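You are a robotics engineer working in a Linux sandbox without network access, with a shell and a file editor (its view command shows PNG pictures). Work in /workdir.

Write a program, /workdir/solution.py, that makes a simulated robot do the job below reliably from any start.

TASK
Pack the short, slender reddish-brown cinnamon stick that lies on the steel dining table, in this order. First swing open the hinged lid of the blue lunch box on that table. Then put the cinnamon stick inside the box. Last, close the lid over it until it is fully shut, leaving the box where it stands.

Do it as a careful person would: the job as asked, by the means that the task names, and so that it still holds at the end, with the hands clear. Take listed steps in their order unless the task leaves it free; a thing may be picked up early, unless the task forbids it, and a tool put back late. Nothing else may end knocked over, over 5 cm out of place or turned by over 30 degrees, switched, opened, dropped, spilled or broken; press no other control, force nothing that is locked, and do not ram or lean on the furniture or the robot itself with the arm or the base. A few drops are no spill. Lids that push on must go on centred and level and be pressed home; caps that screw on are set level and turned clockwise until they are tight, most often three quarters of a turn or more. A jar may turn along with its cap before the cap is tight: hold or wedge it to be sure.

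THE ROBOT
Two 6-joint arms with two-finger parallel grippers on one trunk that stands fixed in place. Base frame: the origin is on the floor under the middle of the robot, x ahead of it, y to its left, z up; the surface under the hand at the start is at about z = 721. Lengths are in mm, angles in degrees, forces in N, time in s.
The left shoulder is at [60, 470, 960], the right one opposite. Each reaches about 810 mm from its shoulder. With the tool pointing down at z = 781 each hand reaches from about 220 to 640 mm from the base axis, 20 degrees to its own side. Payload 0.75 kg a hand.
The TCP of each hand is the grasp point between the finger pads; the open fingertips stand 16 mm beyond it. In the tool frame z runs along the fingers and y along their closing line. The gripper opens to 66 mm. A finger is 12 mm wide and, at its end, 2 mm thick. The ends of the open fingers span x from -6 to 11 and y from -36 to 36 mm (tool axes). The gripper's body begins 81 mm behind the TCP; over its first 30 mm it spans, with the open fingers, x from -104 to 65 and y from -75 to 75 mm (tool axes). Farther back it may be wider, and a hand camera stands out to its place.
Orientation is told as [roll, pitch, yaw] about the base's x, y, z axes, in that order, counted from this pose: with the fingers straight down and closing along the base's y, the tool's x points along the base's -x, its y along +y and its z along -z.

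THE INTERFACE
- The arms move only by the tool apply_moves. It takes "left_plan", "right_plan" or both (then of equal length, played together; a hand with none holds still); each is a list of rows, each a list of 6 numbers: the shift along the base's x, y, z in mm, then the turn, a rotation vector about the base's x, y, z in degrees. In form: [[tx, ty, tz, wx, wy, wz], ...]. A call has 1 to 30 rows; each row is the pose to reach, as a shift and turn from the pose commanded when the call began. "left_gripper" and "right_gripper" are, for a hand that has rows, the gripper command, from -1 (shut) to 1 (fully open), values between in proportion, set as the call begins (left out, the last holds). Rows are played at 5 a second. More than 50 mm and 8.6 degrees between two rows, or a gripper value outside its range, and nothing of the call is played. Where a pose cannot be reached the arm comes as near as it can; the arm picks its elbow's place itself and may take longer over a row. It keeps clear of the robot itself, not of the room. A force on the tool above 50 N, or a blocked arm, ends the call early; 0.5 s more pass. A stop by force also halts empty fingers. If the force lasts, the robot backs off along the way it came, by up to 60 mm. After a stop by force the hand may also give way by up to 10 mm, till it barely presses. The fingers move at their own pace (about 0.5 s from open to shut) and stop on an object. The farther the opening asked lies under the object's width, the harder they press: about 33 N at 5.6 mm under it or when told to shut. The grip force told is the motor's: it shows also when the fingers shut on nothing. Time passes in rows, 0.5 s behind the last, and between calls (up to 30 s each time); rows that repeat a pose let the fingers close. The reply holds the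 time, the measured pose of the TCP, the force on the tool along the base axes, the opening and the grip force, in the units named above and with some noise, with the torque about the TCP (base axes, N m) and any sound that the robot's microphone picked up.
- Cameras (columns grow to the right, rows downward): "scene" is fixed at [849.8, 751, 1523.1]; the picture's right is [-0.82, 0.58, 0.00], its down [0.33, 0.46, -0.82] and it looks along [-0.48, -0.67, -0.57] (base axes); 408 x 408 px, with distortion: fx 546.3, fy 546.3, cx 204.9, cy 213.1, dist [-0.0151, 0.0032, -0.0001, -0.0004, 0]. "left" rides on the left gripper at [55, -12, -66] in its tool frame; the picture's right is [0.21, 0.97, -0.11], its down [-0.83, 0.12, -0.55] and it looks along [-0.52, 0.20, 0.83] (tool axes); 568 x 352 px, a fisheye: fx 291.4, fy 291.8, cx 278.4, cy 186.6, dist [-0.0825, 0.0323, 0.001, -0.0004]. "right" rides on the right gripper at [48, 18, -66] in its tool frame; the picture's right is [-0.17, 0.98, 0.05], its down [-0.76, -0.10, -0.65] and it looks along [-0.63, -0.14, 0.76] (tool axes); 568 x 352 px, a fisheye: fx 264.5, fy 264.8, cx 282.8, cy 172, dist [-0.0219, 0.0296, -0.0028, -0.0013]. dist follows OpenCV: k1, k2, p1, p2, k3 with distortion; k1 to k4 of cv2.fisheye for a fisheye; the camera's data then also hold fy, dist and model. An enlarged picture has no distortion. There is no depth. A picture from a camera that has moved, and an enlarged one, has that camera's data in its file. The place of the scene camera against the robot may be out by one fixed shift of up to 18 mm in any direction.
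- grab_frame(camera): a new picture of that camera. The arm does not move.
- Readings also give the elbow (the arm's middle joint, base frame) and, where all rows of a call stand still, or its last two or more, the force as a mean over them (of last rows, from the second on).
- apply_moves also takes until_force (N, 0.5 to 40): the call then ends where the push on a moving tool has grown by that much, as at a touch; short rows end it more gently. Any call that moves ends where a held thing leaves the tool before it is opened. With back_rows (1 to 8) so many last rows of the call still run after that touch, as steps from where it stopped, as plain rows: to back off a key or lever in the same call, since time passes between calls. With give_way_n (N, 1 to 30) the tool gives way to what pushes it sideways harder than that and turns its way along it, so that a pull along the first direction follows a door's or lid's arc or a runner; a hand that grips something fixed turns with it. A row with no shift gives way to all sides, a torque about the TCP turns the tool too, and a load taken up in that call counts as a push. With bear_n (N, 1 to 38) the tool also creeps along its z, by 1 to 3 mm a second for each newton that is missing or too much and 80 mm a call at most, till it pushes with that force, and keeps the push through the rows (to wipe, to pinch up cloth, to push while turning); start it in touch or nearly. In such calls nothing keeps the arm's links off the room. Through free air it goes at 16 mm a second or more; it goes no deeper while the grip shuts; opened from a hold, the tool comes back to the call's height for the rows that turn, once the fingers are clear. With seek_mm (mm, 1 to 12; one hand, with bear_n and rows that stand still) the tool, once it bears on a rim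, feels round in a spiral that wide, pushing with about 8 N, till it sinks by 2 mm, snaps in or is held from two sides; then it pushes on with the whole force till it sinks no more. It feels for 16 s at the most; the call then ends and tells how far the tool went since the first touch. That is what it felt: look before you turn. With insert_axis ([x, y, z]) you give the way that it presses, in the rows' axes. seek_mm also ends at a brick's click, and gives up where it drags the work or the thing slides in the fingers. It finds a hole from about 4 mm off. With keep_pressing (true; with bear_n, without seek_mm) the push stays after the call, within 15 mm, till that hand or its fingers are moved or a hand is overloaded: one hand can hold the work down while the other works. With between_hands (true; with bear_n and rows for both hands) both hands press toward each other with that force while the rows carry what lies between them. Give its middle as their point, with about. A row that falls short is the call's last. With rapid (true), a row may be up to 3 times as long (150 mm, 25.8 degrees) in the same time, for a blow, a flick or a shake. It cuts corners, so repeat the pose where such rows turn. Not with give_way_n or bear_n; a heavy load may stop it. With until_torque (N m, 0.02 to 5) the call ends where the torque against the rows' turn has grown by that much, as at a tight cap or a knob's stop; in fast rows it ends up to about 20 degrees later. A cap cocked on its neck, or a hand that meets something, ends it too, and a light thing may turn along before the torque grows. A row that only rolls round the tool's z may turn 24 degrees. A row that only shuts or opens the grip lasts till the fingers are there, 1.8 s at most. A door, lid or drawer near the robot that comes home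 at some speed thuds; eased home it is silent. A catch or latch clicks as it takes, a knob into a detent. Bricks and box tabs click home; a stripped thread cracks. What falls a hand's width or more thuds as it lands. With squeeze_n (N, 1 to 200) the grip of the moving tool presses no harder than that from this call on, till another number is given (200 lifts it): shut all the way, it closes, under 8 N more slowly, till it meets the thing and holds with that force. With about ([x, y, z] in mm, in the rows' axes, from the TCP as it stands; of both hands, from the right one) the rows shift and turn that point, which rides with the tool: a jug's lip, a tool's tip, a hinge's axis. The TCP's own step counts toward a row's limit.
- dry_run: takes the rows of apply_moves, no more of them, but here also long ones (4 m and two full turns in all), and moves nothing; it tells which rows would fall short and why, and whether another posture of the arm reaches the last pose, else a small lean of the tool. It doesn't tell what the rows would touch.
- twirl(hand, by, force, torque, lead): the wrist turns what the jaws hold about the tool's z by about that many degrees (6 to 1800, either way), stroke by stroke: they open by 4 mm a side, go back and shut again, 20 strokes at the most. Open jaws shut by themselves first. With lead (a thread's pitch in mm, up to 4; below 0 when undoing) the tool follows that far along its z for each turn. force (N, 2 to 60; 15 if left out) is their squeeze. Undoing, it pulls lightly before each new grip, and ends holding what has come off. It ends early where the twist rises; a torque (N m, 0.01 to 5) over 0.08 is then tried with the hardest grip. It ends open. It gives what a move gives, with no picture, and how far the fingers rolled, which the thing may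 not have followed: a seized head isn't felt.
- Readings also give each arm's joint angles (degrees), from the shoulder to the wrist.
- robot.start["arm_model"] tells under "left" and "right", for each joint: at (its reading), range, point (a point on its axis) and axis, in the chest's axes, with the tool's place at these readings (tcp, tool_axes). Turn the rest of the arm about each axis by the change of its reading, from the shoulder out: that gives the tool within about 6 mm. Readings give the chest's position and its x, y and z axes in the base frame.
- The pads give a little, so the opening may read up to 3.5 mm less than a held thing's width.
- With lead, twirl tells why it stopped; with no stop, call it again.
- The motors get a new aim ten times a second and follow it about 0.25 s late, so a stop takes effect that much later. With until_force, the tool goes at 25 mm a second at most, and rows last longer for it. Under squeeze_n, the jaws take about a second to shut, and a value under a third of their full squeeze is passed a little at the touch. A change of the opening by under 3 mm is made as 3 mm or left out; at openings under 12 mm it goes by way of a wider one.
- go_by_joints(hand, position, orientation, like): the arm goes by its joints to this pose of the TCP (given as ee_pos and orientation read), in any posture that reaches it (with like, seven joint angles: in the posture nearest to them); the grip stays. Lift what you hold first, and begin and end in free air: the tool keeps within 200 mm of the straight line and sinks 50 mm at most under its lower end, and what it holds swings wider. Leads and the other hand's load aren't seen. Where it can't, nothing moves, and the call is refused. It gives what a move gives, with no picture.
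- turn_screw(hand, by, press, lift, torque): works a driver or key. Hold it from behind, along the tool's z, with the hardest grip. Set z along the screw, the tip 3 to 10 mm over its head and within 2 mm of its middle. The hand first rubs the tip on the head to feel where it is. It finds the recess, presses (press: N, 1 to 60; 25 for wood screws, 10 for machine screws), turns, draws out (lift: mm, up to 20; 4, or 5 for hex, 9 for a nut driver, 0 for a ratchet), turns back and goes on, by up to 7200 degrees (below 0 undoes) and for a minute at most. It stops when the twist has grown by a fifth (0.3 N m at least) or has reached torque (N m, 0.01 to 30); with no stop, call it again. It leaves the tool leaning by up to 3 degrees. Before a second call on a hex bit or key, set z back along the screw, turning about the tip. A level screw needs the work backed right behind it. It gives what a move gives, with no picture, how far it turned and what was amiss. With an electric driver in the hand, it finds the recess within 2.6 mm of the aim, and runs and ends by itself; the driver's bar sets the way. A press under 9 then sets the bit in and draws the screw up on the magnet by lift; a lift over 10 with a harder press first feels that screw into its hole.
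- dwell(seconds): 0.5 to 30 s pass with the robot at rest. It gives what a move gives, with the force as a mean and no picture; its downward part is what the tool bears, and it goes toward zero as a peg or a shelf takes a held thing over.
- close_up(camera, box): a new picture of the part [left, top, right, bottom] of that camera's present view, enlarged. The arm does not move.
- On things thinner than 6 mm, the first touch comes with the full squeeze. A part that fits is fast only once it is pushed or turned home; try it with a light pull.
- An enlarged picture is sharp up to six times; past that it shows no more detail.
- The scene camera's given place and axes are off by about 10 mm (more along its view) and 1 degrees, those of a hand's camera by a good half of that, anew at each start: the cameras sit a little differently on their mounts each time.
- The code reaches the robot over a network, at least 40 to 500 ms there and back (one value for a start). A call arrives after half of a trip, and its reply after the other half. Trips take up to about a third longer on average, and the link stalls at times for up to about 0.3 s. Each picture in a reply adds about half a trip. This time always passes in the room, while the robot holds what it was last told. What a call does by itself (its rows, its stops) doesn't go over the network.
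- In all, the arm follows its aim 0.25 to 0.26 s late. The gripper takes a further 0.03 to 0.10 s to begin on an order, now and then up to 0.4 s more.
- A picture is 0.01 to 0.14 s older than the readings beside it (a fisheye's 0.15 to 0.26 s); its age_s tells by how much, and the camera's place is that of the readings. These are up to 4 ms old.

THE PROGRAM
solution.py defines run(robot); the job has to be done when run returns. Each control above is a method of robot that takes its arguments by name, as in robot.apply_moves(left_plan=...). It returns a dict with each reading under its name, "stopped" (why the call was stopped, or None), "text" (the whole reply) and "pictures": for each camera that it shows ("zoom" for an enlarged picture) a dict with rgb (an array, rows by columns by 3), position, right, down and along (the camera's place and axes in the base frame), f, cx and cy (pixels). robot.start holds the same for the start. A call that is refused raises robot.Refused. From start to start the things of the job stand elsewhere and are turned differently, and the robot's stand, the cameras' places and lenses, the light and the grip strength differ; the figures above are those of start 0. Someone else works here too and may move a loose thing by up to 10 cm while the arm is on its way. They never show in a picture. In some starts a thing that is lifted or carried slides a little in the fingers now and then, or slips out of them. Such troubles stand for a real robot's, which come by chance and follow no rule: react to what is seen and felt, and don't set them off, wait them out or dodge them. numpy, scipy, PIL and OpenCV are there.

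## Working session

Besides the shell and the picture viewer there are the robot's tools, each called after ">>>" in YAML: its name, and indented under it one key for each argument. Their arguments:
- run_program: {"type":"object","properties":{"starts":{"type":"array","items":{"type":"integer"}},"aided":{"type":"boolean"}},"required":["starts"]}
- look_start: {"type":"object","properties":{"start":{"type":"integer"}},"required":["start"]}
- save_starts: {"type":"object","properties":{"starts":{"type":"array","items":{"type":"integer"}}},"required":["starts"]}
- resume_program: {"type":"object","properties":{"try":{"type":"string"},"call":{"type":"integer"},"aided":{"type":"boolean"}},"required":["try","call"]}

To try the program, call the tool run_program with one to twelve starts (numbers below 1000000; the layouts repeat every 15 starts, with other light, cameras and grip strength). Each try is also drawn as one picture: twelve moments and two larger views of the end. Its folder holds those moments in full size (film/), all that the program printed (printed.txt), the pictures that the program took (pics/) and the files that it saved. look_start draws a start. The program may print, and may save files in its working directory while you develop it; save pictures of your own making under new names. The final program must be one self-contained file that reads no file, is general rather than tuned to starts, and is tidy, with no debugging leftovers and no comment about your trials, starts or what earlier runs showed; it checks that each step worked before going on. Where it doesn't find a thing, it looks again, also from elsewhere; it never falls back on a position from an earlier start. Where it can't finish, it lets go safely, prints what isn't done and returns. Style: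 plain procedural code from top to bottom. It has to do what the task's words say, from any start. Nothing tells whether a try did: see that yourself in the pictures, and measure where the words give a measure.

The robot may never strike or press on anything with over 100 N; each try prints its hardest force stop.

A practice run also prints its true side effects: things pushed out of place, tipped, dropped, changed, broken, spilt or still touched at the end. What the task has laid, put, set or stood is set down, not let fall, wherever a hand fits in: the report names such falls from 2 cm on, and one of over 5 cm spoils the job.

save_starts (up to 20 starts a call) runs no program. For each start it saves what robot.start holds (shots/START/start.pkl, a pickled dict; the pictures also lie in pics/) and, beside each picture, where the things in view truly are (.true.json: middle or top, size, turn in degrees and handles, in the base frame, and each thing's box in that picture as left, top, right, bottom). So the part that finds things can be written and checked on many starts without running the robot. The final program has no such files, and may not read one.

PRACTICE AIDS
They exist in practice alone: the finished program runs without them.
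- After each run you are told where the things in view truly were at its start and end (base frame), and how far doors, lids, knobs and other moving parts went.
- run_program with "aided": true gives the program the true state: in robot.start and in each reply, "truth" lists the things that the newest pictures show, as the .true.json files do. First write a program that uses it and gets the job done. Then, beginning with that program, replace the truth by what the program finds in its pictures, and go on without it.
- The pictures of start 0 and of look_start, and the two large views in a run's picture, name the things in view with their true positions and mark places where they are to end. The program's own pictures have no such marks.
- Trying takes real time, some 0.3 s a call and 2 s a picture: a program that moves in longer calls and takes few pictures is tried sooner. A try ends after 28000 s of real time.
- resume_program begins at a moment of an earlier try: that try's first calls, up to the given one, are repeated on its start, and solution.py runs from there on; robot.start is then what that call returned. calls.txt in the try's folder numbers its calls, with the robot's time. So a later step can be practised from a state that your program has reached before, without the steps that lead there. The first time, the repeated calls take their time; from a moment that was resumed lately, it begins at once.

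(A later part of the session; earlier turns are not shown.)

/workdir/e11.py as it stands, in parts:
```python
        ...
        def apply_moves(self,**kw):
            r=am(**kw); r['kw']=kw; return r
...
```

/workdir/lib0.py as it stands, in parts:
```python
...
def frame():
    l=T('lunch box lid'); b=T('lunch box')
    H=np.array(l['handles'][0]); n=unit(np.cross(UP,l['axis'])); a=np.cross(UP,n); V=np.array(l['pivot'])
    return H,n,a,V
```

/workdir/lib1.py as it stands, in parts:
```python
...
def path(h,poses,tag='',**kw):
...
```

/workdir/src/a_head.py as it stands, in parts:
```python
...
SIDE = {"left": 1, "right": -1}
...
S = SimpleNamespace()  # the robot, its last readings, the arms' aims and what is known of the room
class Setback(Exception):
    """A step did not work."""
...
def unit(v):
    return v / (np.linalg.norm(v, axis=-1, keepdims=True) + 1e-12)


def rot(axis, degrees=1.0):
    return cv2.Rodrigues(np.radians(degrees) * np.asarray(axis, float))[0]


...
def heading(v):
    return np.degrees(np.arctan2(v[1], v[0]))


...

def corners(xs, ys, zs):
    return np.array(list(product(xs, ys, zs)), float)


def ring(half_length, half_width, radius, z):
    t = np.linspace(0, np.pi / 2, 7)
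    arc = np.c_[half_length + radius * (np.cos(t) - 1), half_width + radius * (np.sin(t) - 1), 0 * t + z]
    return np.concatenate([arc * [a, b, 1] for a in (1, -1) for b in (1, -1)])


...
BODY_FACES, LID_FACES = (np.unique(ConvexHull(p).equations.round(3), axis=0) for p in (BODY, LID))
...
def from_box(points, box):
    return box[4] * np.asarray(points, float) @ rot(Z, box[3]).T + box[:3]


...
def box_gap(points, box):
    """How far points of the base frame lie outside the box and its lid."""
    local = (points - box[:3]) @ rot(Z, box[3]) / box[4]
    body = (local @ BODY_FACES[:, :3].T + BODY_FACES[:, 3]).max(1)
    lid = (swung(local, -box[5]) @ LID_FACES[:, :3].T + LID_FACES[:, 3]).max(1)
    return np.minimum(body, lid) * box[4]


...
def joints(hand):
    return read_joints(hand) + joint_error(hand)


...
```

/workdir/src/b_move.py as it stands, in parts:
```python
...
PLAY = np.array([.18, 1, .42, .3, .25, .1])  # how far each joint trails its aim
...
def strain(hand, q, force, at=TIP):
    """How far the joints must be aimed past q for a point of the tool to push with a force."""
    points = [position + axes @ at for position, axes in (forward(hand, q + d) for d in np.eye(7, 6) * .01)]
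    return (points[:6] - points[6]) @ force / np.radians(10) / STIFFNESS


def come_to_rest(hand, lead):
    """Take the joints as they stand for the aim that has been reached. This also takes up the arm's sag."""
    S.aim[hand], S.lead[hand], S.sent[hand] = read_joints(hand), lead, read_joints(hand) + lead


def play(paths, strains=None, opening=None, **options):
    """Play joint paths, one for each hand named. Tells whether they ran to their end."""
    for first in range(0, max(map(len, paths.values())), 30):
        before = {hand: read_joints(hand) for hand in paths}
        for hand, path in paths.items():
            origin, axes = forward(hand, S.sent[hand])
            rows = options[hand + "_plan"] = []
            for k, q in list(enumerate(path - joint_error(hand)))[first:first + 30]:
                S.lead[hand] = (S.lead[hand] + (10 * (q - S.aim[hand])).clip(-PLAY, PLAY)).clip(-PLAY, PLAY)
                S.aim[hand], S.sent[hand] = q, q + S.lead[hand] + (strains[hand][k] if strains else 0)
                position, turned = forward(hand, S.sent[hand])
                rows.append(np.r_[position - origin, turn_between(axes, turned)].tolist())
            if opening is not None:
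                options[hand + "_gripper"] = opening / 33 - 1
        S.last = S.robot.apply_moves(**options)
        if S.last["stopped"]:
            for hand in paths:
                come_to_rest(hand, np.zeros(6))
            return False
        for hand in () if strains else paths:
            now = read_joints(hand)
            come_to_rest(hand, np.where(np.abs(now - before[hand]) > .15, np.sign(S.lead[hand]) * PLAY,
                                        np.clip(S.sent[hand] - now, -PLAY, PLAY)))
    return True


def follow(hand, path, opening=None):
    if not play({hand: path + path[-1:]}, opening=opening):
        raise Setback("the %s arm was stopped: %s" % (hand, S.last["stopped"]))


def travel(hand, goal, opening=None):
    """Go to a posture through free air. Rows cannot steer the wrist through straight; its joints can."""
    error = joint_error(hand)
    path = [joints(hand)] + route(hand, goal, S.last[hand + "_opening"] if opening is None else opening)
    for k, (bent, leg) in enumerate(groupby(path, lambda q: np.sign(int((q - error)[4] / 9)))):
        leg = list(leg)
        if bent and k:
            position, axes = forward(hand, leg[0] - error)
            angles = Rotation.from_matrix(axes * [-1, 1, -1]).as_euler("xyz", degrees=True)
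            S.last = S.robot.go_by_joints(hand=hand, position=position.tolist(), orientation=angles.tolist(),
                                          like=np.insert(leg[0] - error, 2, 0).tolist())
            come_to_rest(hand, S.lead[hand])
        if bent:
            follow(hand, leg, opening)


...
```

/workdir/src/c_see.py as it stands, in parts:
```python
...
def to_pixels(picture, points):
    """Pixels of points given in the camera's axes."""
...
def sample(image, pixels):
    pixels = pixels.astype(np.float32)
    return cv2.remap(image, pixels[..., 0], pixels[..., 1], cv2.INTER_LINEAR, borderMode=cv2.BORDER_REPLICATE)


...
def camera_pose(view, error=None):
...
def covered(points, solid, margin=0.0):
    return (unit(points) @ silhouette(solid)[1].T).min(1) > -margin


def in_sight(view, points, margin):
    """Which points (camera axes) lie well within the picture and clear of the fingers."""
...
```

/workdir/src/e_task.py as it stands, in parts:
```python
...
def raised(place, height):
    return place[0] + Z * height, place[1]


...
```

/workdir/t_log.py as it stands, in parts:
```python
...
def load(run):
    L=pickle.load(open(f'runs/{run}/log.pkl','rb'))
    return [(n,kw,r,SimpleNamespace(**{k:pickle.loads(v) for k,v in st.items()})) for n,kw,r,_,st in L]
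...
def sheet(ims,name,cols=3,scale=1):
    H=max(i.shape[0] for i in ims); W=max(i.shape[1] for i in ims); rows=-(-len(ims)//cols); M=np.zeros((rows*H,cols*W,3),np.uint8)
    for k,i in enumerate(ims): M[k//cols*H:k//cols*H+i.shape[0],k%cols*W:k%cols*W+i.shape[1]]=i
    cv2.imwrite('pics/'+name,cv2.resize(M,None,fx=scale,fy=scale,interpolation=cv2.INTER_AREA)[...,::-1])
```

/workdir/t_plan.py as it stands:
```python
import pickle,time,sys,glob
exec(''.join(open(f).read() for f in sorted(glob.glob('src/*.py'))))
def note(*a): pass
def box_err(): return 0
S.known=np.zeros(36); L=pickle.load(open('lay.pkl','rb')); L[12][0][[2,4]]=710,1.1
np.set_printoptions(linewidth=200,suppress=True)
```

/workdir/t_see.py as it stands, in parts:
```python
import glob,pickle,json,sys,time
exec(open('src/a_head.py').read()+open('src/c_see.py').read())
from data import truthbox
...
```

View /workdir/pics/a.png

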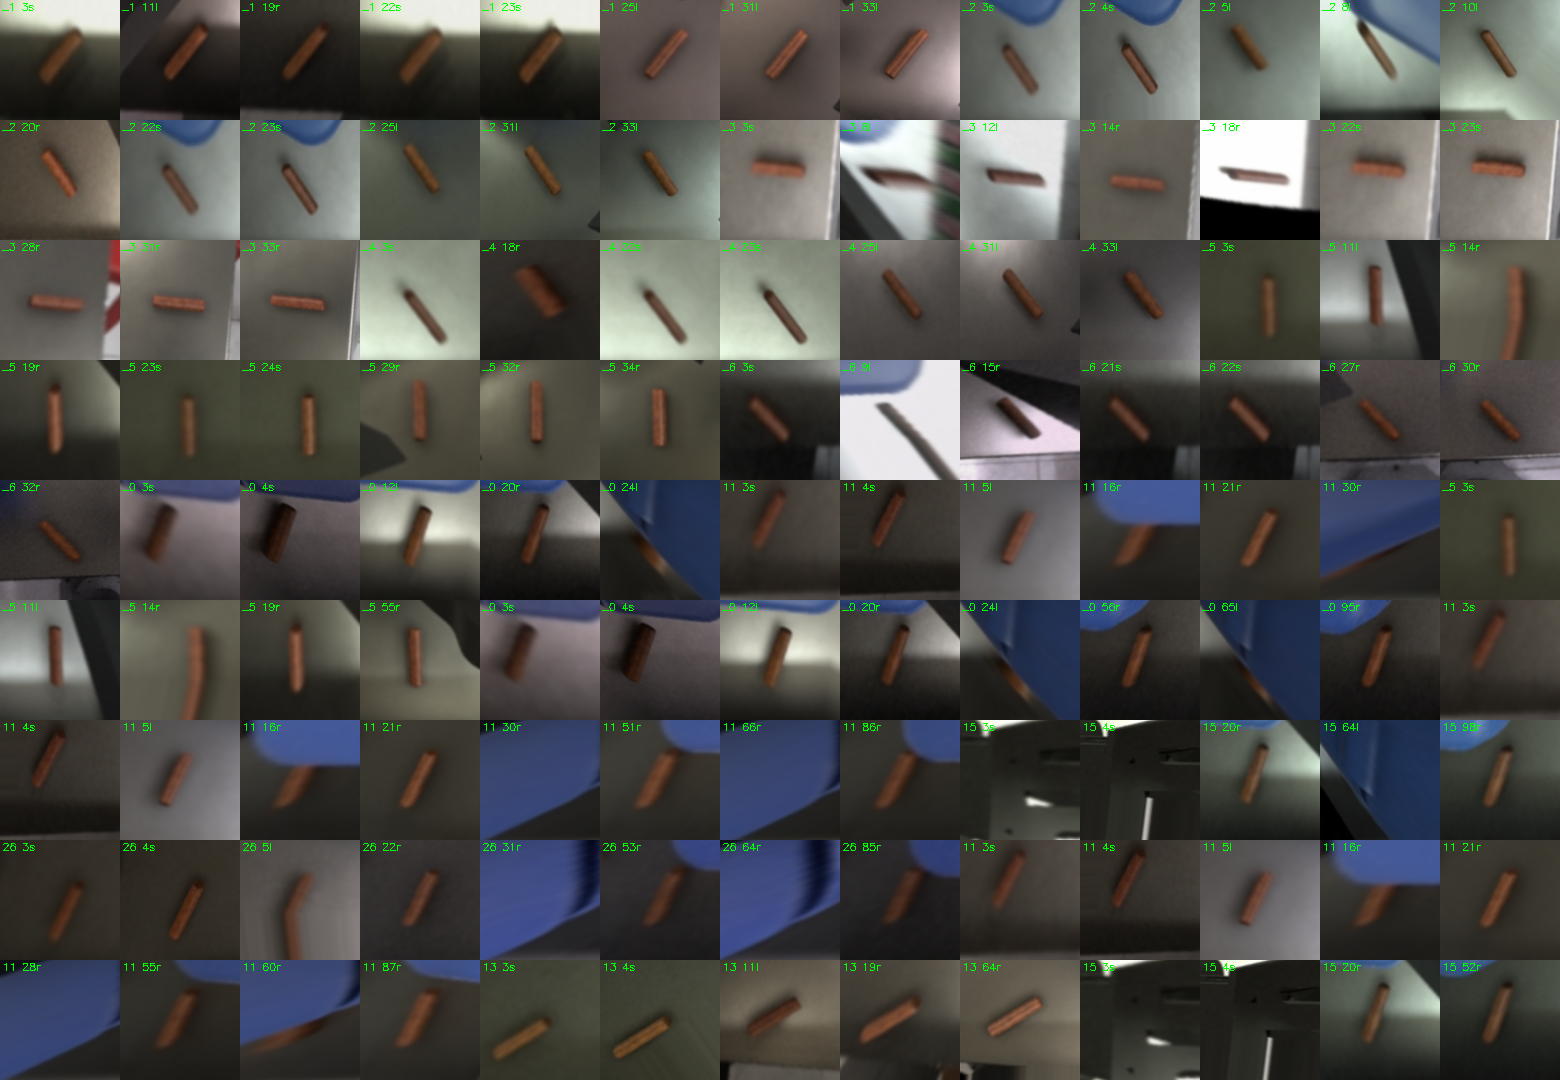

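```bash
cd /workdir && cat > src/d_stick.py <<'EOF'
# ---------------------------------------------------------------- seeing the stick

STICK_RADIUS = 6


def sticks_in(view):
    """Short red-brown bars lying at table height, as (redness, two ends). The view is redrawn as from above."""
    at, axes = camera_pose(view)
    xs, ys = np.mgrid[185:760, -480:480]
    ground = np.dstack([xs, ys, np.full(xs.shape, S.known[2] + STICK_RADIUS)])
    points = (ground.reshape(-1, 3) - at) @ axes
    seen = (in_sight(view, points, 2) & (unit(points) @ axes[2] < -.45)).reshape(xs.shape)
    red, green, blue = np.log(sample(view["smooth"], to_pixels(view, points).reshape(*xs.shape, 2)) + 12).transpose(2, 0, 1)
    redness = cv2.GaussianBlur(red - .7 * green - .3 * blue, (0, 0), 1)
    redness = cv2.morphologyEx(redness, cv2.MORPH_TOPHAT, cv2.getStructuringElement(cv2.MORPH_ELLIPSE, (27, 27)))
    hidden = cv2.dilate(np.uint8(~seen), np.ones((5, 5))) > 0
    found = []
    for level in (.3, .22, .16, .11, .08):
        count, labels, stats, _ = cv2.connectedComponentsWithStats(np.uint8((redness > level) & seen))
        for patch in (labels == k for k in range(1, count) if 300 < stats[k, cv2.CC_STAT_AREA] < 1600):
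            middle, strength = ground[patch].mean(0), np.percentile(redness[patch], 80)
            spreads, ways = np.linalg.eigh(np.cov(ground[patch].T))
            width, length = np.sqrt(12 * spreads[1:])
            if (42 < length < 76 and 7.5 < width < 22 and patch.sum() > .88 * length * width and strength > 1.6 * level
                    and np.median((red - blue)[patch]) > .1 and not hidden[patch].any()
                    and all(np.linalg.norm(middle - ends.mean(0)) > 15 for _, ends in found)):
                found.append((strength, middle + np.outer([-.5, .5], ways[:, 2] * length)))
    return found


EOF
cat > t_st3.py <<'EOF'
from t_log import *
D=pickle.load(open('stick.pkl','rb'))
t0=time.time()
for run,k,v,t,known,seat in D:
    S.known,S.seat=known,seat
    v['smooth']=cv2.GaussianBlur(v['rgb'].astype(np.float32),(0,0),.8)
    at,axes=camera_pose(v); c=np.array(t['centre'])
    vis=in_sight(v,(c[None]-at)@axes,3)[0]
    F=sticks_in(v); out=[]
    for s,e in F:
        d=e.mean(0)-c
        if np.linalg.norm(d)<30: out.append('OK %.2f %s L%d a%d'%(s,d[:2].round(),np.linalg.norm(e[1]-e[0])-t['size'][1],(heading(e[1]-e[0])-t['yaw'])%180-90))
        else: out.append('FALSE %.2f %s'%(s,e.mean(0)[:2].round()))
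    if vis or out: print(run[4:],k,v['camera'][0],int(np.linalg.norm(c-at)),int(np.degrees(np.arcsin(unit(at-c)[2]))),*out)
print((time.time()-t0)/len(D))
EOF
python3 t_st3.py
```

```text
start1 3 s 943 48 OK 0.36 [5. 1.] L-3 a0
start1 11 l 353 44 OK 0.45 [10. -5.] L4 a0
start1 13 r 540 45 FALSE 0.56 [ 394. -439.] FALSE 0.50 [ 420. -333.]
start1 19 r 365 39 OK 0.49 [10. -6.] L3 a0
start1 22 s 943 48 OK 0.36 [5. 2.] L-3 a0
start1 23 s 943 48 OK 0.38 [5. 2.] L0 a0
start1 25 l 313 73 OK 0.36 [ 7. -5.] L0 a-2
start1 31 l 221 80 OK 0.39 [ 5. -7.] L-2 a-1
start1 33 l 187 68 OK 0.40 [ 7. -5.] L-1 a-2
start2 3 s 974 56 OK 0.36 [-7.  1.] L-2 a0
start2 4 s 974 56
start2 5 l 471 60 OK 0.49 [13. 13.] L-5 a0
start2 8 l 386 26
start2 10 l 255 59
start2 14 r 596 43 FALSE 0.73 [ 434. -420.] FALSE 0.67 [ 459. -310.]
start2 20 r 324 56 OK 0.47 [9. 1.] L0 a0
start2 22 s 974 56 OK 0.36 [-7.  1.] L-2 a0
start2 23 s 974 56 OK 0.41 [-7.  1.] L0 a0
start2 25 l 344 65 OK 0.50 [11. -1.] L0 a0
start2 31 l 242 64 OK 0.50 [ 9. -2.] L0 a0
start2 33 l 207 67 OK 0.55 [7. 2.] L-2 a0
start3 3 s 885 56 OK 0.41 [13.  2.] L-3 a0
start3 5 l 711 34 FALSE 0.47 [515. 472.] FALSE 0.15 [591. 417.]
start3 8 l 467 18
start3 12 l 409 38 OK 0.36 [ 5. 10.] L-6 a0 FALSE 0.22 [ 291. -337.]
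start3 14 r 398 76 FALSE 0.63 [ 401. -455.] FALSE 0.51 [ 437. -352.] OK 0.43 [-3.  3.] L-1 a0
start3 18 r 309 37
start3 20 r 333 45 FALSE 0.31 [215.   6.]
start3 22 s 885 56 OK 0.41 [13.  2.] L-3 a0
start3 23 s 885 56 OK 0.44 [14.  2.] L-2 a0
start3 25 l 497 35 FALSE 0.52 [604. 390.]
start3 28 r 363 53 FALSE 0.73 [ 352. -319.] OK 0.39 [-4.  5.] L-1 a1 FALSE 0.16 [484. -25.]
start3 31 r 225 67 OK 0.44 [-4.  1.] L-1 a0
start3 33 r 186 68 OK 0.49 [-2.  1.] L-1 a0 FALSE 0.71 [ 424. -345.]
start4 3 s 864 48 OK 0.34 [-14.  -3.] L4 a0
start4 14 r 621 39 FALSE 0.65 [ 384. -437.] FALSE 0.57 [ 418. -331.] FALSE 0.18 [ 533. -277.]
start4 18 r 413 29 OK 0.29 [12. -4.] L-3 a1
start4 22 s 864 48 OK 0.34 [-14.  -3.] L4 a0 FALSE 0.21 [ 425. -476.]
start4 23 s 864 48 OK 0.35 [-14.  -2.] L4 a0
start4 25 l 346 63 OK 0.43 [ 5. -2.] L0 a-1
start4 31 l 239 62 OK 0.45 [ 4. -3.] L0 a0
start4 33 l 199 68 OK 0.50 [ 5. -2.] L-2 a0
start5 3 s 1286 61 OK 0.33 [-4. -9.] L0 a0
start5 11 l 326 54 OK 0.53 [7. 6.] L-2 a0
start5 14 r 508 54 FALSE 0.67 [ 428. -440.] FALSE 0.57 [ 443. -327.]
start5 19 r 340 39 OK 0.43 [2. 5.] L7 a0
start5 23 s 1286 61 OK 0.33 [-5. -9.] L-1 a0
start5 24 s 1286 61 OK 0.42 [-4. -9.] L0 a0
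start5 26 l 363 58 FALSE 0.40 [525. 475.]
start5 29 r 346 65 OK 0.42 [9. 0.] L-1 a0
start5 32 r 233 62 OK 0.45 [7. 4.] L0 a0
start5 34 r 195 65 OK 0.41 [ 3. -0.] L-1 a0
start6 3 s 780 48 OK 0.34 [ 4. 11.] L2 a-3
start6 9 l 389 32
start6 13 r 482 55 FALSE 0.72 [ 412. -418.] FALSE 0.62 [ 432. -307.]
start6 15 r 270 46
start6 21 s 780 48 OK 0.34 [ 3. 11.] L3 a-3
start6 22 s 780 48 OK 0.36 [ 3. 10.] L0 a-2
start6 27 r 313 75 OK 0.51 [-0.  0.] L-1 a0
start6 30 r 231 79 OK 0.55 [-0.  0.] L-2 a0
start6 32 r 198 66 OK 0.53 [-1. -0.] L-1 a0 FALSE 0.89 [ 335. -247.]
start0 3 s 1227 40 OK 0.34 [ 7. 23.] L-6 a1
start0 4 s 1227 40 OK 0.40 [ 8. 24.] L-3 a1
start0 12 l 313 53 OK 0.49 [5. 5.] L-2 a1
start0 14 r 517 49 FALSE 0.76 [ 413. -443.] FALSE 0.63 [ 434. -333.]
start0 20 r 299 56 OK 0.53 [6. 6.] L0 a1
start0 24 l 296 15
start11 3 s 924 47 OK 0.42 [23. 11.] L0 a0
start11 4 s 924 47 OK 0.50 [24. 12.] L2 a0
start11 5 l 436 62 OK 0.41 [3. 5.] L-2 a0
start11 14 r 619 40 FALSE 0.75 [ 447. -429.] FALSE 0.69 [ 464. -318.]
start11 16 r 410 22
start11 21 r 360 44 OK 0.42 [ 4. -1.] L3 a-1
start11 30 r 370 6
start5 3 s 1287 61 OK 0.33 [-4. -9.] L0 a0
start5 11 l 327 54 OK 0.54 [6. 6.] L-3 a0
start5 14 r 508 54 FALSE 0.67 [ 428. -440.] FALSE 0.57 [ 443. -327.]
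start5 19 r 339 39 OK 0.43 [4. 4.] L6 a0
start5 55 r 245 70 OK 0.50 [4. 7.] L-2 a0
start0 3 s 1226 40 OK 0.34 [ 7. 24.] L-6 a0
start0 4 s 1226 40 OK 0.40 [ 8. 24.] L-3 a1
start0 12 l 314 53 OK 0.49 [4. 5.] L-1 a1
start0 14 r 516 49 FALSE 0.76 [ 411. -442.] FALSE 0.64 [ 433. -332.]
start0 20 r 299 56 OK 0.53 [5. 6.] L0 a1
start0 24 l 296 15
start0 56 r 289 45 OK 0.49 [4. 2.] L1 a0
start0 65 l 294 15
start0 95 r 284 45 OK 0.50 [4. 2.] L2 a0
start11 3 s 923 47 OK 0.42 [23. 12.] L0 a0
start11 4 s 923 47 OK 0.50 [24. 12.] L1 a0
start11 5 l 436 62 OK 0.41 [1. 6.] L-3 a0
start11 14 r 619 40 FALSE 0.75 [ 446. -429.] FALSE 0.69 [ 463. -317.]
start11 16 r 409 22
start11 21 r 359 44 OK 0.42 [ 3. -0.] L4 a-1
start11 30 r 374 9
start11 51 r 412 30 OK 0.38 [ 3. -0.] L4 a-4
start11 66 r 374 9
start11 86 r 409 30 OK 0.38 [1. 0.] L1 a-4
start15 3 s 892 46
start15 4 s 892 46
start15 14 r 529 51 FALSE 0.65 [ 416. -443.] FALSE 0.55 [ 438. -330.]
start15 20 r 316 58 OK 0.43 [6. 6.] L0 a0
start15 64 l 302 14
start15 98 r 305 48 OK 0.40 [4. 2.] L1 a0
start26 3 s 958 48 OK 0.46 [-9. -6.] L4 a0
start26 4 s 958 48 OK 0.55 [-8. -7.] L4 a0
start26 5 l 452 62
start26 12 l 304 54 FALSE 0.80 [ 655. -233.]
start26 15 r 618 40 FALSE 0.63 [ 462. -314.]
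start26 20 r 275 45 FALSE 0.13 [397. 233.]
start26 22 r 361 44 OK 0.41 [ 3. -2.] L2 a0
start26 31 r 375 8
start26 53 r 415 30 OK 0.38 [ 5. -8.] L4 a-3
start26 64 r 374 8
start26 85 r 412 29 OK 0.37 [ 6. -7.] L0 a-3
start11 3 s 924 47 OK 0.42 [23. 12.] L0 a0
start11 4 s 924 47 OK 0.50 [24. 12.] L2 a0
start11 5 l 437 62 OK 0.41 [2. 6.] L-3 a0
start11 14 r 619 40 FALSE 0.75 [ 448. -428.] FALSE 0.69 [ 464. -317.]
start11 16 r 409 22
start11 21 r 362 45 OK 0.43 [ 3. -0.] L4 a-1
start11 28 r 375 9
start11 55 r 415 30 OK 0.38 [ 3. -1.] L4 a-3
start11 60 r 362 10
start11 87 r 406 30 OK 0.38 [ 4. -1.] L4 a-3
start13 3 s 936 52 OK 0.40 [-17.  18.] L3 a1
start13 4 s 936 52
start13 5 l 610 40 FALSE 0.55 [506. 474.]
start13 11 l 287 61 OK 0.39 [4. 8.] L-2 a1 FALSE 0.29 [ 339. -476.]
start13 14 r 436 63 FALSE 0.67 [ 399. -455.] FALSE 0.54 [ 435. -350.]
start13 19 r 322 35 OK 0.41 [2. 9.] L7 a2
start13 64 r 224 70
start15 3 s 892 46
start15 4 s 892 46
start15 14 r 530 51 FALSE 0.66 [ 414. -444.] FALSE 0.57 [ 436. -332.]
start15 20 r 320 58 OK 0.42 [7. 5.] L0 a0
start15 52 r 305 46 OK 0.40 [8. 2.] L3 a-1
0.24437109827995301
```

```bash
cd /workdir && cat > t_st4.py <<'EOF'
from t_log import *
D=pickle.load(open('stick.pkl','rb'))
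rows=[]; ims=[]
for run,k,v,t,known,seat in D:
    S.known,S.seat=known,seat
    v['smooth']=cv2.GaussianBlur(v['rgb'].astype(np.float32),(0,0),.8)
    at,axes=camera_pose(v); c=np.array(t['centre'])
    for s,e in sticks_in(v):
        ok=np.linalg.norm(e.mean(0)-c)<30
        m=e.mean(0); u=unit(e[1]-e[0]); w=np.cross(Z,u)
        col=lambda P: np.log(sample(v['smooth'],to_pixels(v,(P-at)@axes)[None])[0]+12)
        ins=col(m+np.linspace(-20,20,15)[:,None]*u); a=np.linspace(0,6.28,40)[:,None]; sur=col(m+np.cos(a)*42*u+np.sin(a)*22*w)
        ch=lambda c: -np.diff(c,axis=1)
        d=np.median(ch(ins),0)-np.median(ch(sur),0)
        rows.append((ok,*d,d[1]/d[0],*np.median(ch(sur),0),*ch(sur).std(0),sur[:,1].std()))
        if not ok:
            g=corners(m[0]+np.arange(60,-60,-1),m[1]+np.arange(60,-60,-1),[known[2]+4])
            ims.append(sample(v['smooth'],to_pixels(v,(g-at)@axes).reshape(120,120,2)).astype(np.uint8))
R=np.array(rows); print(np.percentile(R[R[:,0]==1],[0,5,50,95,100],axis=0).round(2)); print(R[R[:,0]==0].round(2)); sheet(ims,'a.png',10)
EOF
python3 t_st4.py
```

```text
[[ 1.    0.31  0.07  0.21 -0.07 -0.03  0.    0.    0.02]
 [ 1.    0.32  0.09  0.29 -0.05 -0.01  0.    0.01  0.06]
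 [ 1.    0.38  0.21  0.55  0.04  0.08  0.01  0.01  0.14]
 [ 1.    0.45  0.36  0.9   0.1   0.18  0.05  0.12  0.49]
 [ 1.    0.47  0.38  0.95  0.12  0.22  0.08  0.19  0.77]]
[[ 0.    0.59  0.1   0.17  0.03 -0.    0.28  0.06  0.33]
 [ 0.    0.54  0.09  0.17  0.04  0.    0.3   0.06  0.31]
 [ 0.    0.81 -0.07 -0.08  0.07  0.05  0.34  0.04  0.49]
 [ 0.    0.77 -0.08 -0.1   0.08  0.05  0.35  0.04  0.46]
 [ 0.    0.54 -0.04 -0.07 -0.02  0.01  0.25  0.14  0.53]
 [ 0.    0.34  0.01  0.03  0.31  0.02  0.27  0.02  0.56]
 [ 0.    0.19  0.19  0.96 -0.    0.02  0.09  0.11  0.33]
 [ 0.    0.66 -0.   -0.    0.02 -0.    0.25  0.01  0.4 ]
 [ 0.    0.56  0.01  0.02  0.03 -0.    0.29  0.01  0.38]
 [ 0.    0.31  0.21  0.68  0.03  0.03  0.08  0.05  0.3 ]
 [ 0.    0.58 -0.01 -0.01 -0.01  0.03  0.05  0.02  0.08]
 [ 0.    0.76 -0.   -0.    0.03  0.01  0.32  0.02  0.41]
 [ 0.    0.18  0.18  0.97 -0.04 -0.17  0.11  0.19  0.63]
 [ 0.    0.66 -0.01 -0.01  0.04  0.01  0.41  0.02  0.45]
 [ 0.    0.73 -0.06 -0.09  0.03 -0.01  0.37  0.04  0.42]
 [ 0.    0.66 -0.06 -0.09  0.04 -0.01  0.4   0.04  0.43]
 [ 0.    0.22  0.    0.01  0.07  0.03  0.03  0.04  0.24]
 [ 0.    0.15  0.13  0.86  0.31  0.18  0.19  0.1   0.3 ]
 [ 0.    0.78 -0.16 -0.2   0.03  0.06  0.29  0.05  0.4 ]
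 [ 0.    0.7  -0.14 -0.2   0.02  0.07  0.3   0.06  0.38]
 [ 0.    0.47 -0.1  -0.21 -0.02  0.06  0.04  0.02  0.13]
 [ 0.    0.77  0.09  0.12  0.08 -0.08  0.35  0.05  0.42]
 [ 0.    0.67  0.09  0.14  0.08 -0.07  0.36  0.05  0.39]
 [ 0.    0.86  0.09  0.11  0.07 -0.06  0.36  0.06  0.41]
 [ 0.    0.81  0.02  0.03  0.06 -0.03  0.35  0.01  0.46]
 [ 0.    0.68  0.03  0.04  0.05 -0.02  0.35  0.03  0.43]
 [ 0.    0.81  0.05  0.06  0.02  0.02  0.33  0.03  0.48]
 [ 0.    0.75  0.03  0.04  0.03  0.03  0.32  0.02  0.43]
 [ 0.    0.78 -0.16 -0.2   0.03  0.06  0.29  0.05  0.4 ]
 [ 0.    0.7  -0.14 -0.2   0.02  0.07  0.3   0.06  0.38]
 [ 0.    0.8   0.03  0.03  0.06 -0.03  0.34  0.01  0.46]
 [ 0.    0.68  0.02  0.03  0.05 -0.02  0.35  0.02  0.43]
 [ 0.    0.8   0.05  0.06  0.02  0.02  0.33  0.02  0.47]
 [ 0.    0.76  0.04  0.05  0.03  0.02  0.33  0.02  0.44]
 [ 0.    0.69  0.09  0.13 -0.06  0.02  0.27  0.04  0.33]
 [ 0.    0.61  0.07  0.12 -0.07  0.03  0.27  0.05  0.32]
 [ 0.    0.88 -0.08 -0.09  0.05  0.02  0.02  0.01  0.2 ]
 [ 0.    0.75 -0.04 -0.05  0.05 -0.09  0.33  0.02  0.38]
 [ 0.    0.13  0.07  0.53  0.05 -0.01  0.06  0.03  0.39]
 [ 0.    0.81  0.05  0.06  0.02  0.02  0.33  0.03  0.48]
 [ 0.    0.75  0.03  0.05  0.03  0.02  0.33  0.02  0.44]
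 [ 0.    0.64 -0.11 -0.17  0.08  0.09  0.3   0.17  0.53]
 [ 0.    0.32  0.16  0.51  0.22  0.2   0.17  0.15  0.19]
 [ 0.    0.75 -0.08 -0.1   0.06  0.04  0.24  0.02  0.39]
 [ 0.    0.61 -0.06 -0.09  0.07  0.04  0.28  0.03  0.38]
 [ 0.    0.71  0.09  0.12 -0.06  0.02  0.28  0.04  0.34]
 [ 0.    0.63  0.08  0.12 -0.07  0.03  0.28  0.05  0.31]]
```

View /workdir/pics/a.png

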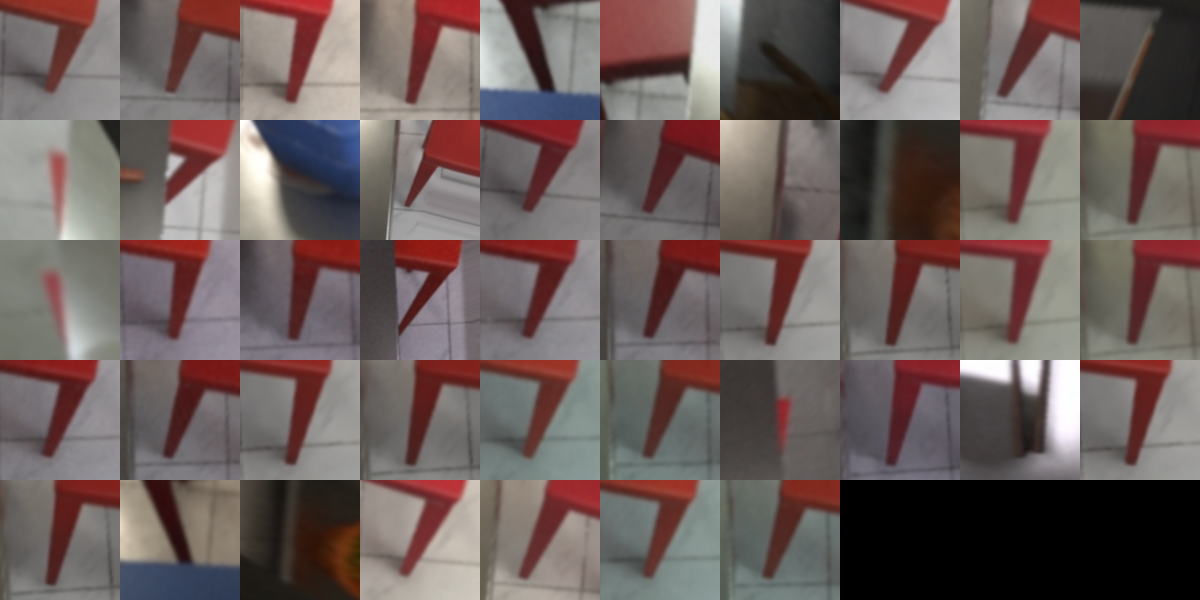

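```bash
cd /workdir && grep -l interp e*.py; for f in $(grep -l interp e*.py | tail -3); do echo == $f; cat $f; done; grep -rhi click runs/039*/log.txt | cut -c1-330 | head -5
```

```text
e22.py
== e22.py
def run(robot):
    init(robot)
    try:
        S.last=robot.dwell(seconds=.5); known()
        H,n,a,V=frame(); b=T('lunch box'); tz=b['foot_top_z'][0]; sc=b['size'][0]/200; C=np.r_[b['centre'][:2],tz]
        h='right'; o='left'; s=-1; d=-n
        p,R=pose(o); go(o,p-n*30,R,step=8); goj(o,p-n*130+UP*150,R)
        p,R=pose(h); go(h,p+n*30+UP*50,R)
        R0_=Rp(rot(Z,-20)@d,18)@rot(Z,-90*s); lo=np.sign(-R0_[2,1]); op=50; c=np.array([3.4,(op/2-1.5)*lo,16]); ax=np.cross(n,UP)
        def at(ang,depth,k=.45):
            R=rot(ax,ang*k)@R0_; return V+rot(ax,ang)@(n*(133.3*sc-depth)-UP*3)-X*15-R@c,R
        goj(h,at(1.5,-30)[0]+UP*20,R0_,grip=op/33-1); go(h,*at(1.5,-20),fix=2,step=8); grab(h)
        go(h,*at(1.5,2),step=4); grab(h)
        path(h,[at(x,np.interp(x,[8,15],[2,14])) for x in np.linspace(3,15,9)],'15'); grab(h)
        for a0 in range(15,105,15):
            path(h,[at(x,14) for x in np.linspace(a0+3,a0+15,5)],str(a0+15))
        grab(h); zoom('scene',V+UP*40,150)
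        for a0 in range(105,15,-15):
            path(h,[at(x,14) for x in np.linspace(a0-3,a0-15,5)],str(a0-15))
        S.last=robot.dwell(seconds=2); rep(h,'dwell')
        path(h,[at(x,4+(x-1.5)*.7) for x in np.linspace(13,2,9)],'2'); go(h,*at(2,-25),step=5)
        p,R=pose(h); go(h,p+UP*90+n*20,R)
        R=Rp(rot(Z,-45)@d,80); t=C+n*47*sc+UP*68.5*sc; p=t-R[:,2]*16
        goj(h,p+UP*40,R,grip=-1); go(h,p+UP*5,R,step=6)
        for f in range(5,45,5):
            drive({h:[(p+UP*3,R,-UP*k,np.array([0,0,16])) for k in (f-2.5,f)]},f'f{f}'); log(S.last['text'][:200] if 'click' in S.last['text'] else '')
        drive({h:[(p+UP*3,R,-UP*k,np.array([0,0,16])) for k in (30,20,10,0)]+[(p+UP*k,R,UP*0,np.array([0,0,16])) for k in (10,20,40)]},'up')
        zoom('scene',H-n*60,150)
    finally: save()
#60 experiment/shut r [459 -18 808] e [0.5 0.8 3.3] q [46 52 57  8 59 56] d5 -0.55 F [ 7  8 14] 0.0  T [459.  29.  -7.  -0.] 0 heard: click
#99 experiment/shut r [459 -18 808] e [0.9 0.4 3.4] q [45 56 50 11 67 35] d5 0.13 F [ 0 -1 11] 0.0  T [457.  29.  -8.  -0.] 0 heard: click
#138 experiment/shut r [457 -15 808] e [0.7 1.7 3.9] q [45 55 51 11 66 35] d5 -0.13 F [10  9 12] 0.0  T [455.   28.  -10.    0.4] 0 heard: click
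#58 experiment/shut r [496 -68 807] e [ 0.  -0.7  3.2] q [  40   48   64    9   54 -112] d5 -0.33 F [ 7  5 26] 0.0  T [496. -18.   1.  -0.] 0 heard: click
#92 experiment/shut r [493 -65 807] e [0.9 0.1 4.1] q [  40   48   65    9   54 -111] d5 0.02 F [15 13 23] 0.0  T [492.  -17.    3.    0.5] 0 heard: click
```

```bash
cd /workdir && python3 - <<'EOF'
import re
s=open('src/d_stick.py').read()
s='''# ---------------------------------------------------------------- seeing the stick

STICK_RADIUS = 6


def log_colours(view, points):
    """Logarithms of red, green and blue at a grid of points of the base frame."""
    at, axes = camera_pose(view)
    pixels = to_pixels(view, (points.reshape(-1, 3) - at) @ axes).reshape(len(points), -1, 2)
    return np.log(sample(view["smooth"], pixels) + 12)


def brown_on_plain(view, middle, along):
    """Whether a bar is red-brown against what lies round it, and that is of one colour."""
    angles = np.linspace(0, 2 * np.pi, 40)[:, None]
    inside = middle + 20 * np.cos(angles) * along
    around = middle + 42 * np.cos(angles) * along + 22 * np.sin(angles) * np.cross(Z, along)
    inside, around = -np.diff(log_colours(view, np.array([inside, around])))
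    redder, yellower = np.median(inside, 0) - np.median(around, 0)
    return .2 < redder < .7 and .08 < yellower / redder < 1.4 and around[:, 0].std() < .16


def sticks_in(view):
    """The two ends of each short red-brown bar that lies at the table's height."""
    at, axes = camera_pose(view)
    xs, ys = np.mgrid[170:760, -480:480]
    ground = np.dstack([xs, ys, np.full(xs.shape, S.known[2] + STICK_RADIUS)])
    points = (ground.reshape(-1, 3) - at) @ axes
    seen = (in_sight(view, points, 2) & (unit(points) @ axes[2] < -.45)).reshape(xs.shape)
    hidden = cv2.dilate(np.uint8(~seen), np.ones((5, 5))) > 0
    redness = cv2.GaussianBlur(log_colours(view, ground) @ np.float32([1, -.7, -.3]), (0, 0), 1)
    redness = cv2.morphologyEx(redness, cv2.MORPH_TOPHAT, cv2.getStructuringElement(cv2.MORPH_ELLIPSE, (27, 27)))
    found = []
    for level in (.3, .22, .16, .11, .08):
        count, labels, stats, _ = cv2.connectedComponentsWithStats(np.uint8((redness > level) & seen))
        for patch in (labels == k for k in range(1, count) if 300 < stats[k, cv2.CC_STAT_AREA] < 1600):
            middle, (spreads, ways) = ground[patch].mean(0), np.linalg.eigh(np.cov(ground[patch].T))
            width, length = np.sqrt(12 * spreads[1:])
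            if (42 < length < 76 and 7 < width < 22 and patch.sum() > .8 * length * width
                    and np.percentile(redness[patch], 80) > 1.6 * level and not hidden[patch].any()
                    and brown_on_plain(view, middle, ways[:, 2])
                    and all(np.linalg.norm(middle - ends.mean(0)) > 15 for ends in found)):
                found.append(middle + np.outer([-.5, .5], ways[:, 2] * length))
    return found


def stick_in_box(view):
    """Whether enough brown shows on the box's blue floor."""
    floor = from_box(corners(np.arange(-92, 92), np.arange(-58, 58), [4 + STICK_RADIUS]), S.known)
    at, axes = camera_pose(view)
    points = (floor - at) @ axes
    seen = in_sight(view, points, 3) & covered(points, (from_box(ring(96, 62, 22, 42.5), S.known) - at) @ axes)
    red, green, blue = log_colours(view, floor)[:, 0].T
    return (seen & (red > blue + .1) & (red > green + .1)).sum() > 150


'''
open('src/d_stick.py','w').write(s)

s=open('src/a_head.py').read()
s=s.replace('''    """How far points of the base frame lie outside the box and its lid."""
    local = (points - box[:3]) @ rot(Z, box[3]) / box[4]
    body = (local @ BODY_FACES[:, :3].T + BODY_FACES[:, 3]).max(1)
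''','''    """How far points of the base frame lie from the box's hollow body and from its lid."""
    local = (points - box[:3]) @ rot(Z, box[3]) / box[4]
    body = local @ BODY_FACES[:, :3].T + BODY_FACES[:, 3]
    body = np.maximum(body.max(1), -3 - body[:, BODY_FACES[:, 2] < .9].max(1))
''')
s=s.replace('''def corners(xs, ys, zs):''','''def raised(place, height, back=0.0):
    """A pose lifted, and drawn back along the fingers."""
    return place[0] + Z * height - place[1] @ Z * back, place[1]


def corners(xs, ys, zs):''')
open('src/a_head.py','w').write(s)

s=open('src/b_move.py').read()
s=s.replace('''def play(paths, strains=None, opening=None, **options):
    """Play joint paths, one for each hand named. Tells whether they ran to their end."""''','''def take_reply(reply):
    S.last = reply
    if reply["stopped"]:
        for hand in SIDE:
            come_to_rest(hand, np.zeros(6))
        raise Setback(reply["stopped"])


def play(paths, strains=None, opening=None, **options):
    """Play joint paths, one for each hand named."""''')
s=s.replace('''        S.last = S.robot.apply_moves(**options)
        if S.last["stopped"]:
            for hand in paths:
                come_to_rest(hand, np.zeros(6))
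            return False
''','''        take_reply(S.robot.apply_moves(**options))
''')
s=s.replace('''-PLAY, PLAY)))
    return True
''','''-PLAY, PLAY)))
''')
s=s.replace('''    if not play({hand: path + path[-1:]}, opening=opening):
        raise Setback("the %s arm was stopped: %s" % (hand, S.last["stopped"]))
''','''    play({hand: path + path[-1:]}, opening=opening)


def bear_down(hand, path, forces):
    play({hand: path}, {hand: [strain(hand, q, -Z * force) for q, force in zip(path, forces)]})


def grip(hand, opening, squeeze):
    play({hand: [joints(hand)] * 4}, opening=opening, squeeze_n=squeeze)
''')
s=s.replace('''            S.last = S.robot.go_by_joints(hand=hand, position=position.tolist(), orientation=angles.tolist(),
                                          like=np.insert(leg[0] - error, 2, 0).tolist())''','''            take_reply(S.robot.go_by_joints(hand=hand, position=position.tolist(), orientation=angles.tolist(),
                                            like=np.insert(leg[0] - error, 2, 0).tolist()))''')
open('src/b_move.py','w').write(s)
EOF
sed -i 's/for s,e in F:/for s,e in enumerate(F):/' t_st3.py; python3 t_st3.py | grep -v "OK" ; python3 t_st3.py | grep FALSE; python3 - <<'EOF'
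import pickle
s=pickle.load(open('/workdir/shots/0/start.pkl','rb')); print([j['range'] for j in s['arm_model']['left']['joints']] if 'joints' in s['arm_model']['left'] else s['arm_model']['left'])
EOF
```

```text
start2 4 s 974 56
start2 8 l 386 26
start2 10 l 255 59
start2 16 r 251 41 FALSE 0.00 [520.  25.]
start3 8 l 467 18
start3 18 r 309 37
start5 14 r 508 54 FALSE 0.00 [451.  -7.]
start5 16 r 169 84 FALSE 0.00 [457.  23.]
start6 9 l 389 32
start6 15 r 270 46
start0 24 l 296 15
start11 16 r 410 22
start11 30 r 370 6
start5 14 r 508 54 FALSE 0.00 [452.  -7.]
start5 16 r 169 84 FALSE 0.00 [456.  24.]
start0 24 l 296 15
start0 65 l 294 15
start11 16 r 409 22
start11 30 r 374 9
start11 66 r 374 9
start15 3 s 892 46
start15 4 s 892 46
start15 64 l 302 14
start26 5 l 452 62
start26 31 r 375 8
start26 64 r 374 8
start11 16 r 409 22
start11 28 r 375 9
start11 60 r 362 10
start13 4 s 936 52
start13 64 r 224 70
start15 3 s 892 46
start15 4 s 892 46
0.23654682636260987
start2 3 s 974 56 OK 0.00 [-7.  1.] L-2 a0 FALSE 1.00 [196. 107.]
start2 16 r 251 41 FALSE 0.00 [520.  25.]
start2 22 s 974 56 OK 0.00 [-7.  1.] L-2 a0 FALSE 1.00 [196. 107.]
start2 23 s 974 56 OK 0.00 [-7.  1.] L0 a0 FALSE 1.00 [197. 107.]
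start3 23 s 885 56 OK 0.00 [14.  2.] L-2 a0 FALSE 1.00 [ 194. -199.]
start5 14 r 508 54 FALSE 0.00 [451.  -7.]
start5 16 r 169 84 FALSE 0.00 [457.  23.]
start5 29 r 346 65 OK 0.00 [9. 0.] L-1 a0 FALSE 1.00 [459.  17.]
start5 32 r 233 62 OK 0.00 [7. 4.] L0 a0 FALSE 1.00 [456.  22.]
start5 34 r 195 65 OK 0.00 [ 3. -0.] L-1 a0 FALSE 1.00 [448.  14.]
start5 14 r 508 54 FALSE 0.00 [452.  -7.]
start5 16 r 169 84 FALSE 0.00 [456.  24.]
{'at': [51.77, 16.5, 0.0, 79.24, 0.02, 85.07, 51.7], 'range': [[-175.0, 175.0], [-104.0, 70.0], [0.0, 0.0], [2.0, 178.0], [-175.0, 175.0], [-105.0, 126.0], [-175.0, 175.0]], 'point': [[60.0, 470.0, -48.1], [60.0, 470.0, 0.0], [60.0, 470.0, 0.0], [148.1, 358.2, 270.7], [271.2, 201.9, 250.7], [332.8, 123.7, 240.8], [331.8, 124.9, 136.0]], 'axis': [[0.0, 0.0, -1.0], [0.7855, 0.6188, 0.0], [0.0, 0.0, 0.0], [0.7855, 0.6188, 0.0], [-0.6157, 0.7816, 0.0999], [0.7855, 0.6188, -0.0004], [0.009, -0.0108, 0.9999]], 'slides': [False, False, False, False, False, False, False], 'tcp': [331.1, 125.9, 41.0], 'tool_axes': [[-1.0, 0.0003, 0.0082], [0.0004, 0.9999, 0.0108], [-0.0082, 0.0108, -0.9999]]}
```

```bash
cd /workdir && cat > t_st4.py <<'EOF'
from t_log import *
D=pickle.load(open('stick.pkl','rb'))
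rows=[]; ims=[]
for run,k,v,t,known,seat in D:
    S.known,S.seat=known,seat
    v['smooth']=cv2.GaussianBlur(v['rgb'].astype(np.float32),(0,0),.8)
    at,axes=camera_pose(v); c=np.array(t['centre'])
    F=sticks_in(v)
    miss=(run[4:],k) in (('start2',10),('start6',15),('start13',64),('start3',18))
    if miss: F=[c+np.outer([-1,1],rot(Z,t['yaw'])@Y*28)]
    for e in F:
        ok=np.linalg.norm(e.mean(0)-c)<30 and not miss
        m=e.mean(0); u=unit(e[1]-e[0]); w=np.cross(Z,u)
        col=lambda P: np.log(sample(v['smooth'],to_pixels(v,(P-at)@axes)[None])[0]+12)
        ins=col(m+np.linspace(-20,20,15)[:,None]*u); a=np.linspace(0,6.28,40)[:,None]; sur=col(m+np.cos(a)*42*u+np.sin(a)*22*w)
        ch=lambda c: -np.diff(c,axis=1)
        d=np.median(ch(ins),0)-np.median(ch(sur),0)
        rows.append((ok,*d,d[1]/d[0],*np.median(ch(ins),0),*ch(sur).std(0),sur[:,1].std(),np.median(ch(ins),0)[0]-np.percentile(ch(sur)[:,0],95)))
        if not ok:
            g=corners(m[0]+np.arange(60,-60,-1),m[1]+np.arange(60,-60,-1),[known[2]+4])
            I=sample(v['smooth'],to_pixels(v,(g-at)@axes).reshape(120,120,2)).astype(np.uint8)
            I[~in_sight(v,(g-at)@axes,2).reshape(120,120),1]=200
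            ims.append(I)
R=np.array(rows); print(np.percentile(R[R[:,0]==1],[0,5,50,95,100],axis=0).round(2)); print(R[R[:,0]==0].round(2)); sheet(ims,'a.png',8,1.3)
EOF
python3 t_st4.py
```

```text
[[1.   0.31 0.07 0.21 0.25 0.11 0.   0.   0.02 0.29]
 [1.   0.32 0.09 0.29 0.27 0.19 0.   0.01 0.06 0.3 ]
 [1.   0.38 0.21 0.55 0.41 0.29 0.01 0.01 0.14 0.35]
 [1.   0.45 0.36 0.9  0.52 0.45 0.05 0.12 0.49 0.43]
 [1.   0.47 0.38 0.95 0.54 0.49 0.08 0.19 0.77 0.45]]
[[ 0.    0.23  0.15  0.65  0.2   0.15  0.09  0.06  0.43 -0.01]
 [ 0.    0.4   0.36  0.89  0.33  0.45  0.01  0.01  0.21  0.38]
 [ 0.    0.35  0.31  0.87  0.09 -0.02  0.04  0.03  0.19  0.29]
 [ 0.    0.23  0.14  0.59  0.2   0.14  0.09  0.06  0.42 -0.  ]
 [ 0.    0.23  0.15  0.64  0.2   0.14  0.1   0.07  0.44 -0.01]
 [ 0.    0.15  0.04  0.27  0.15  0.04  0.    0.01  0.06  0.15]
 [ 0.    0.19  0.27  1.42  0.22  0.25  0.03  0.02  0.58  0.15]
 [ 0.    0.23  0.3   1.3   0.03  0.04  0.11  0.09  0.16  0.15]
 [ 0.    0.34  0.38  1.14  0.06  0.08  0.06  0.04  0.21  0.29]
 [ 0.    0.27  0.31  1.14  0.04  0.05  0.09  0.07  0.17  0.18]
 [ 0.    0.32  0.36  1.15  0.06  0.06  0.08  0.06  0.17  0.2 ]
 [ 0.    0.37  0.41  1.11  0.06  0.08  0.06  0.05  0.19  0.28]
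 [ 0.    0.24  0.14  0.59  0.31  0.08  0.02  0.03  0.8   0.23]
 [ 0.    0.24  0.3   1.27  0.03  0.04  0.1   0.08  0.16  0.15]
 [ 0.    0.34  0.38  1.13  0.06  0.08  0.06  0.04  0.21  0.28]
 [ 0.    0.22  0.09  0.42  0.29  0.24  0.01  0.02  0.13  0.21]]
```

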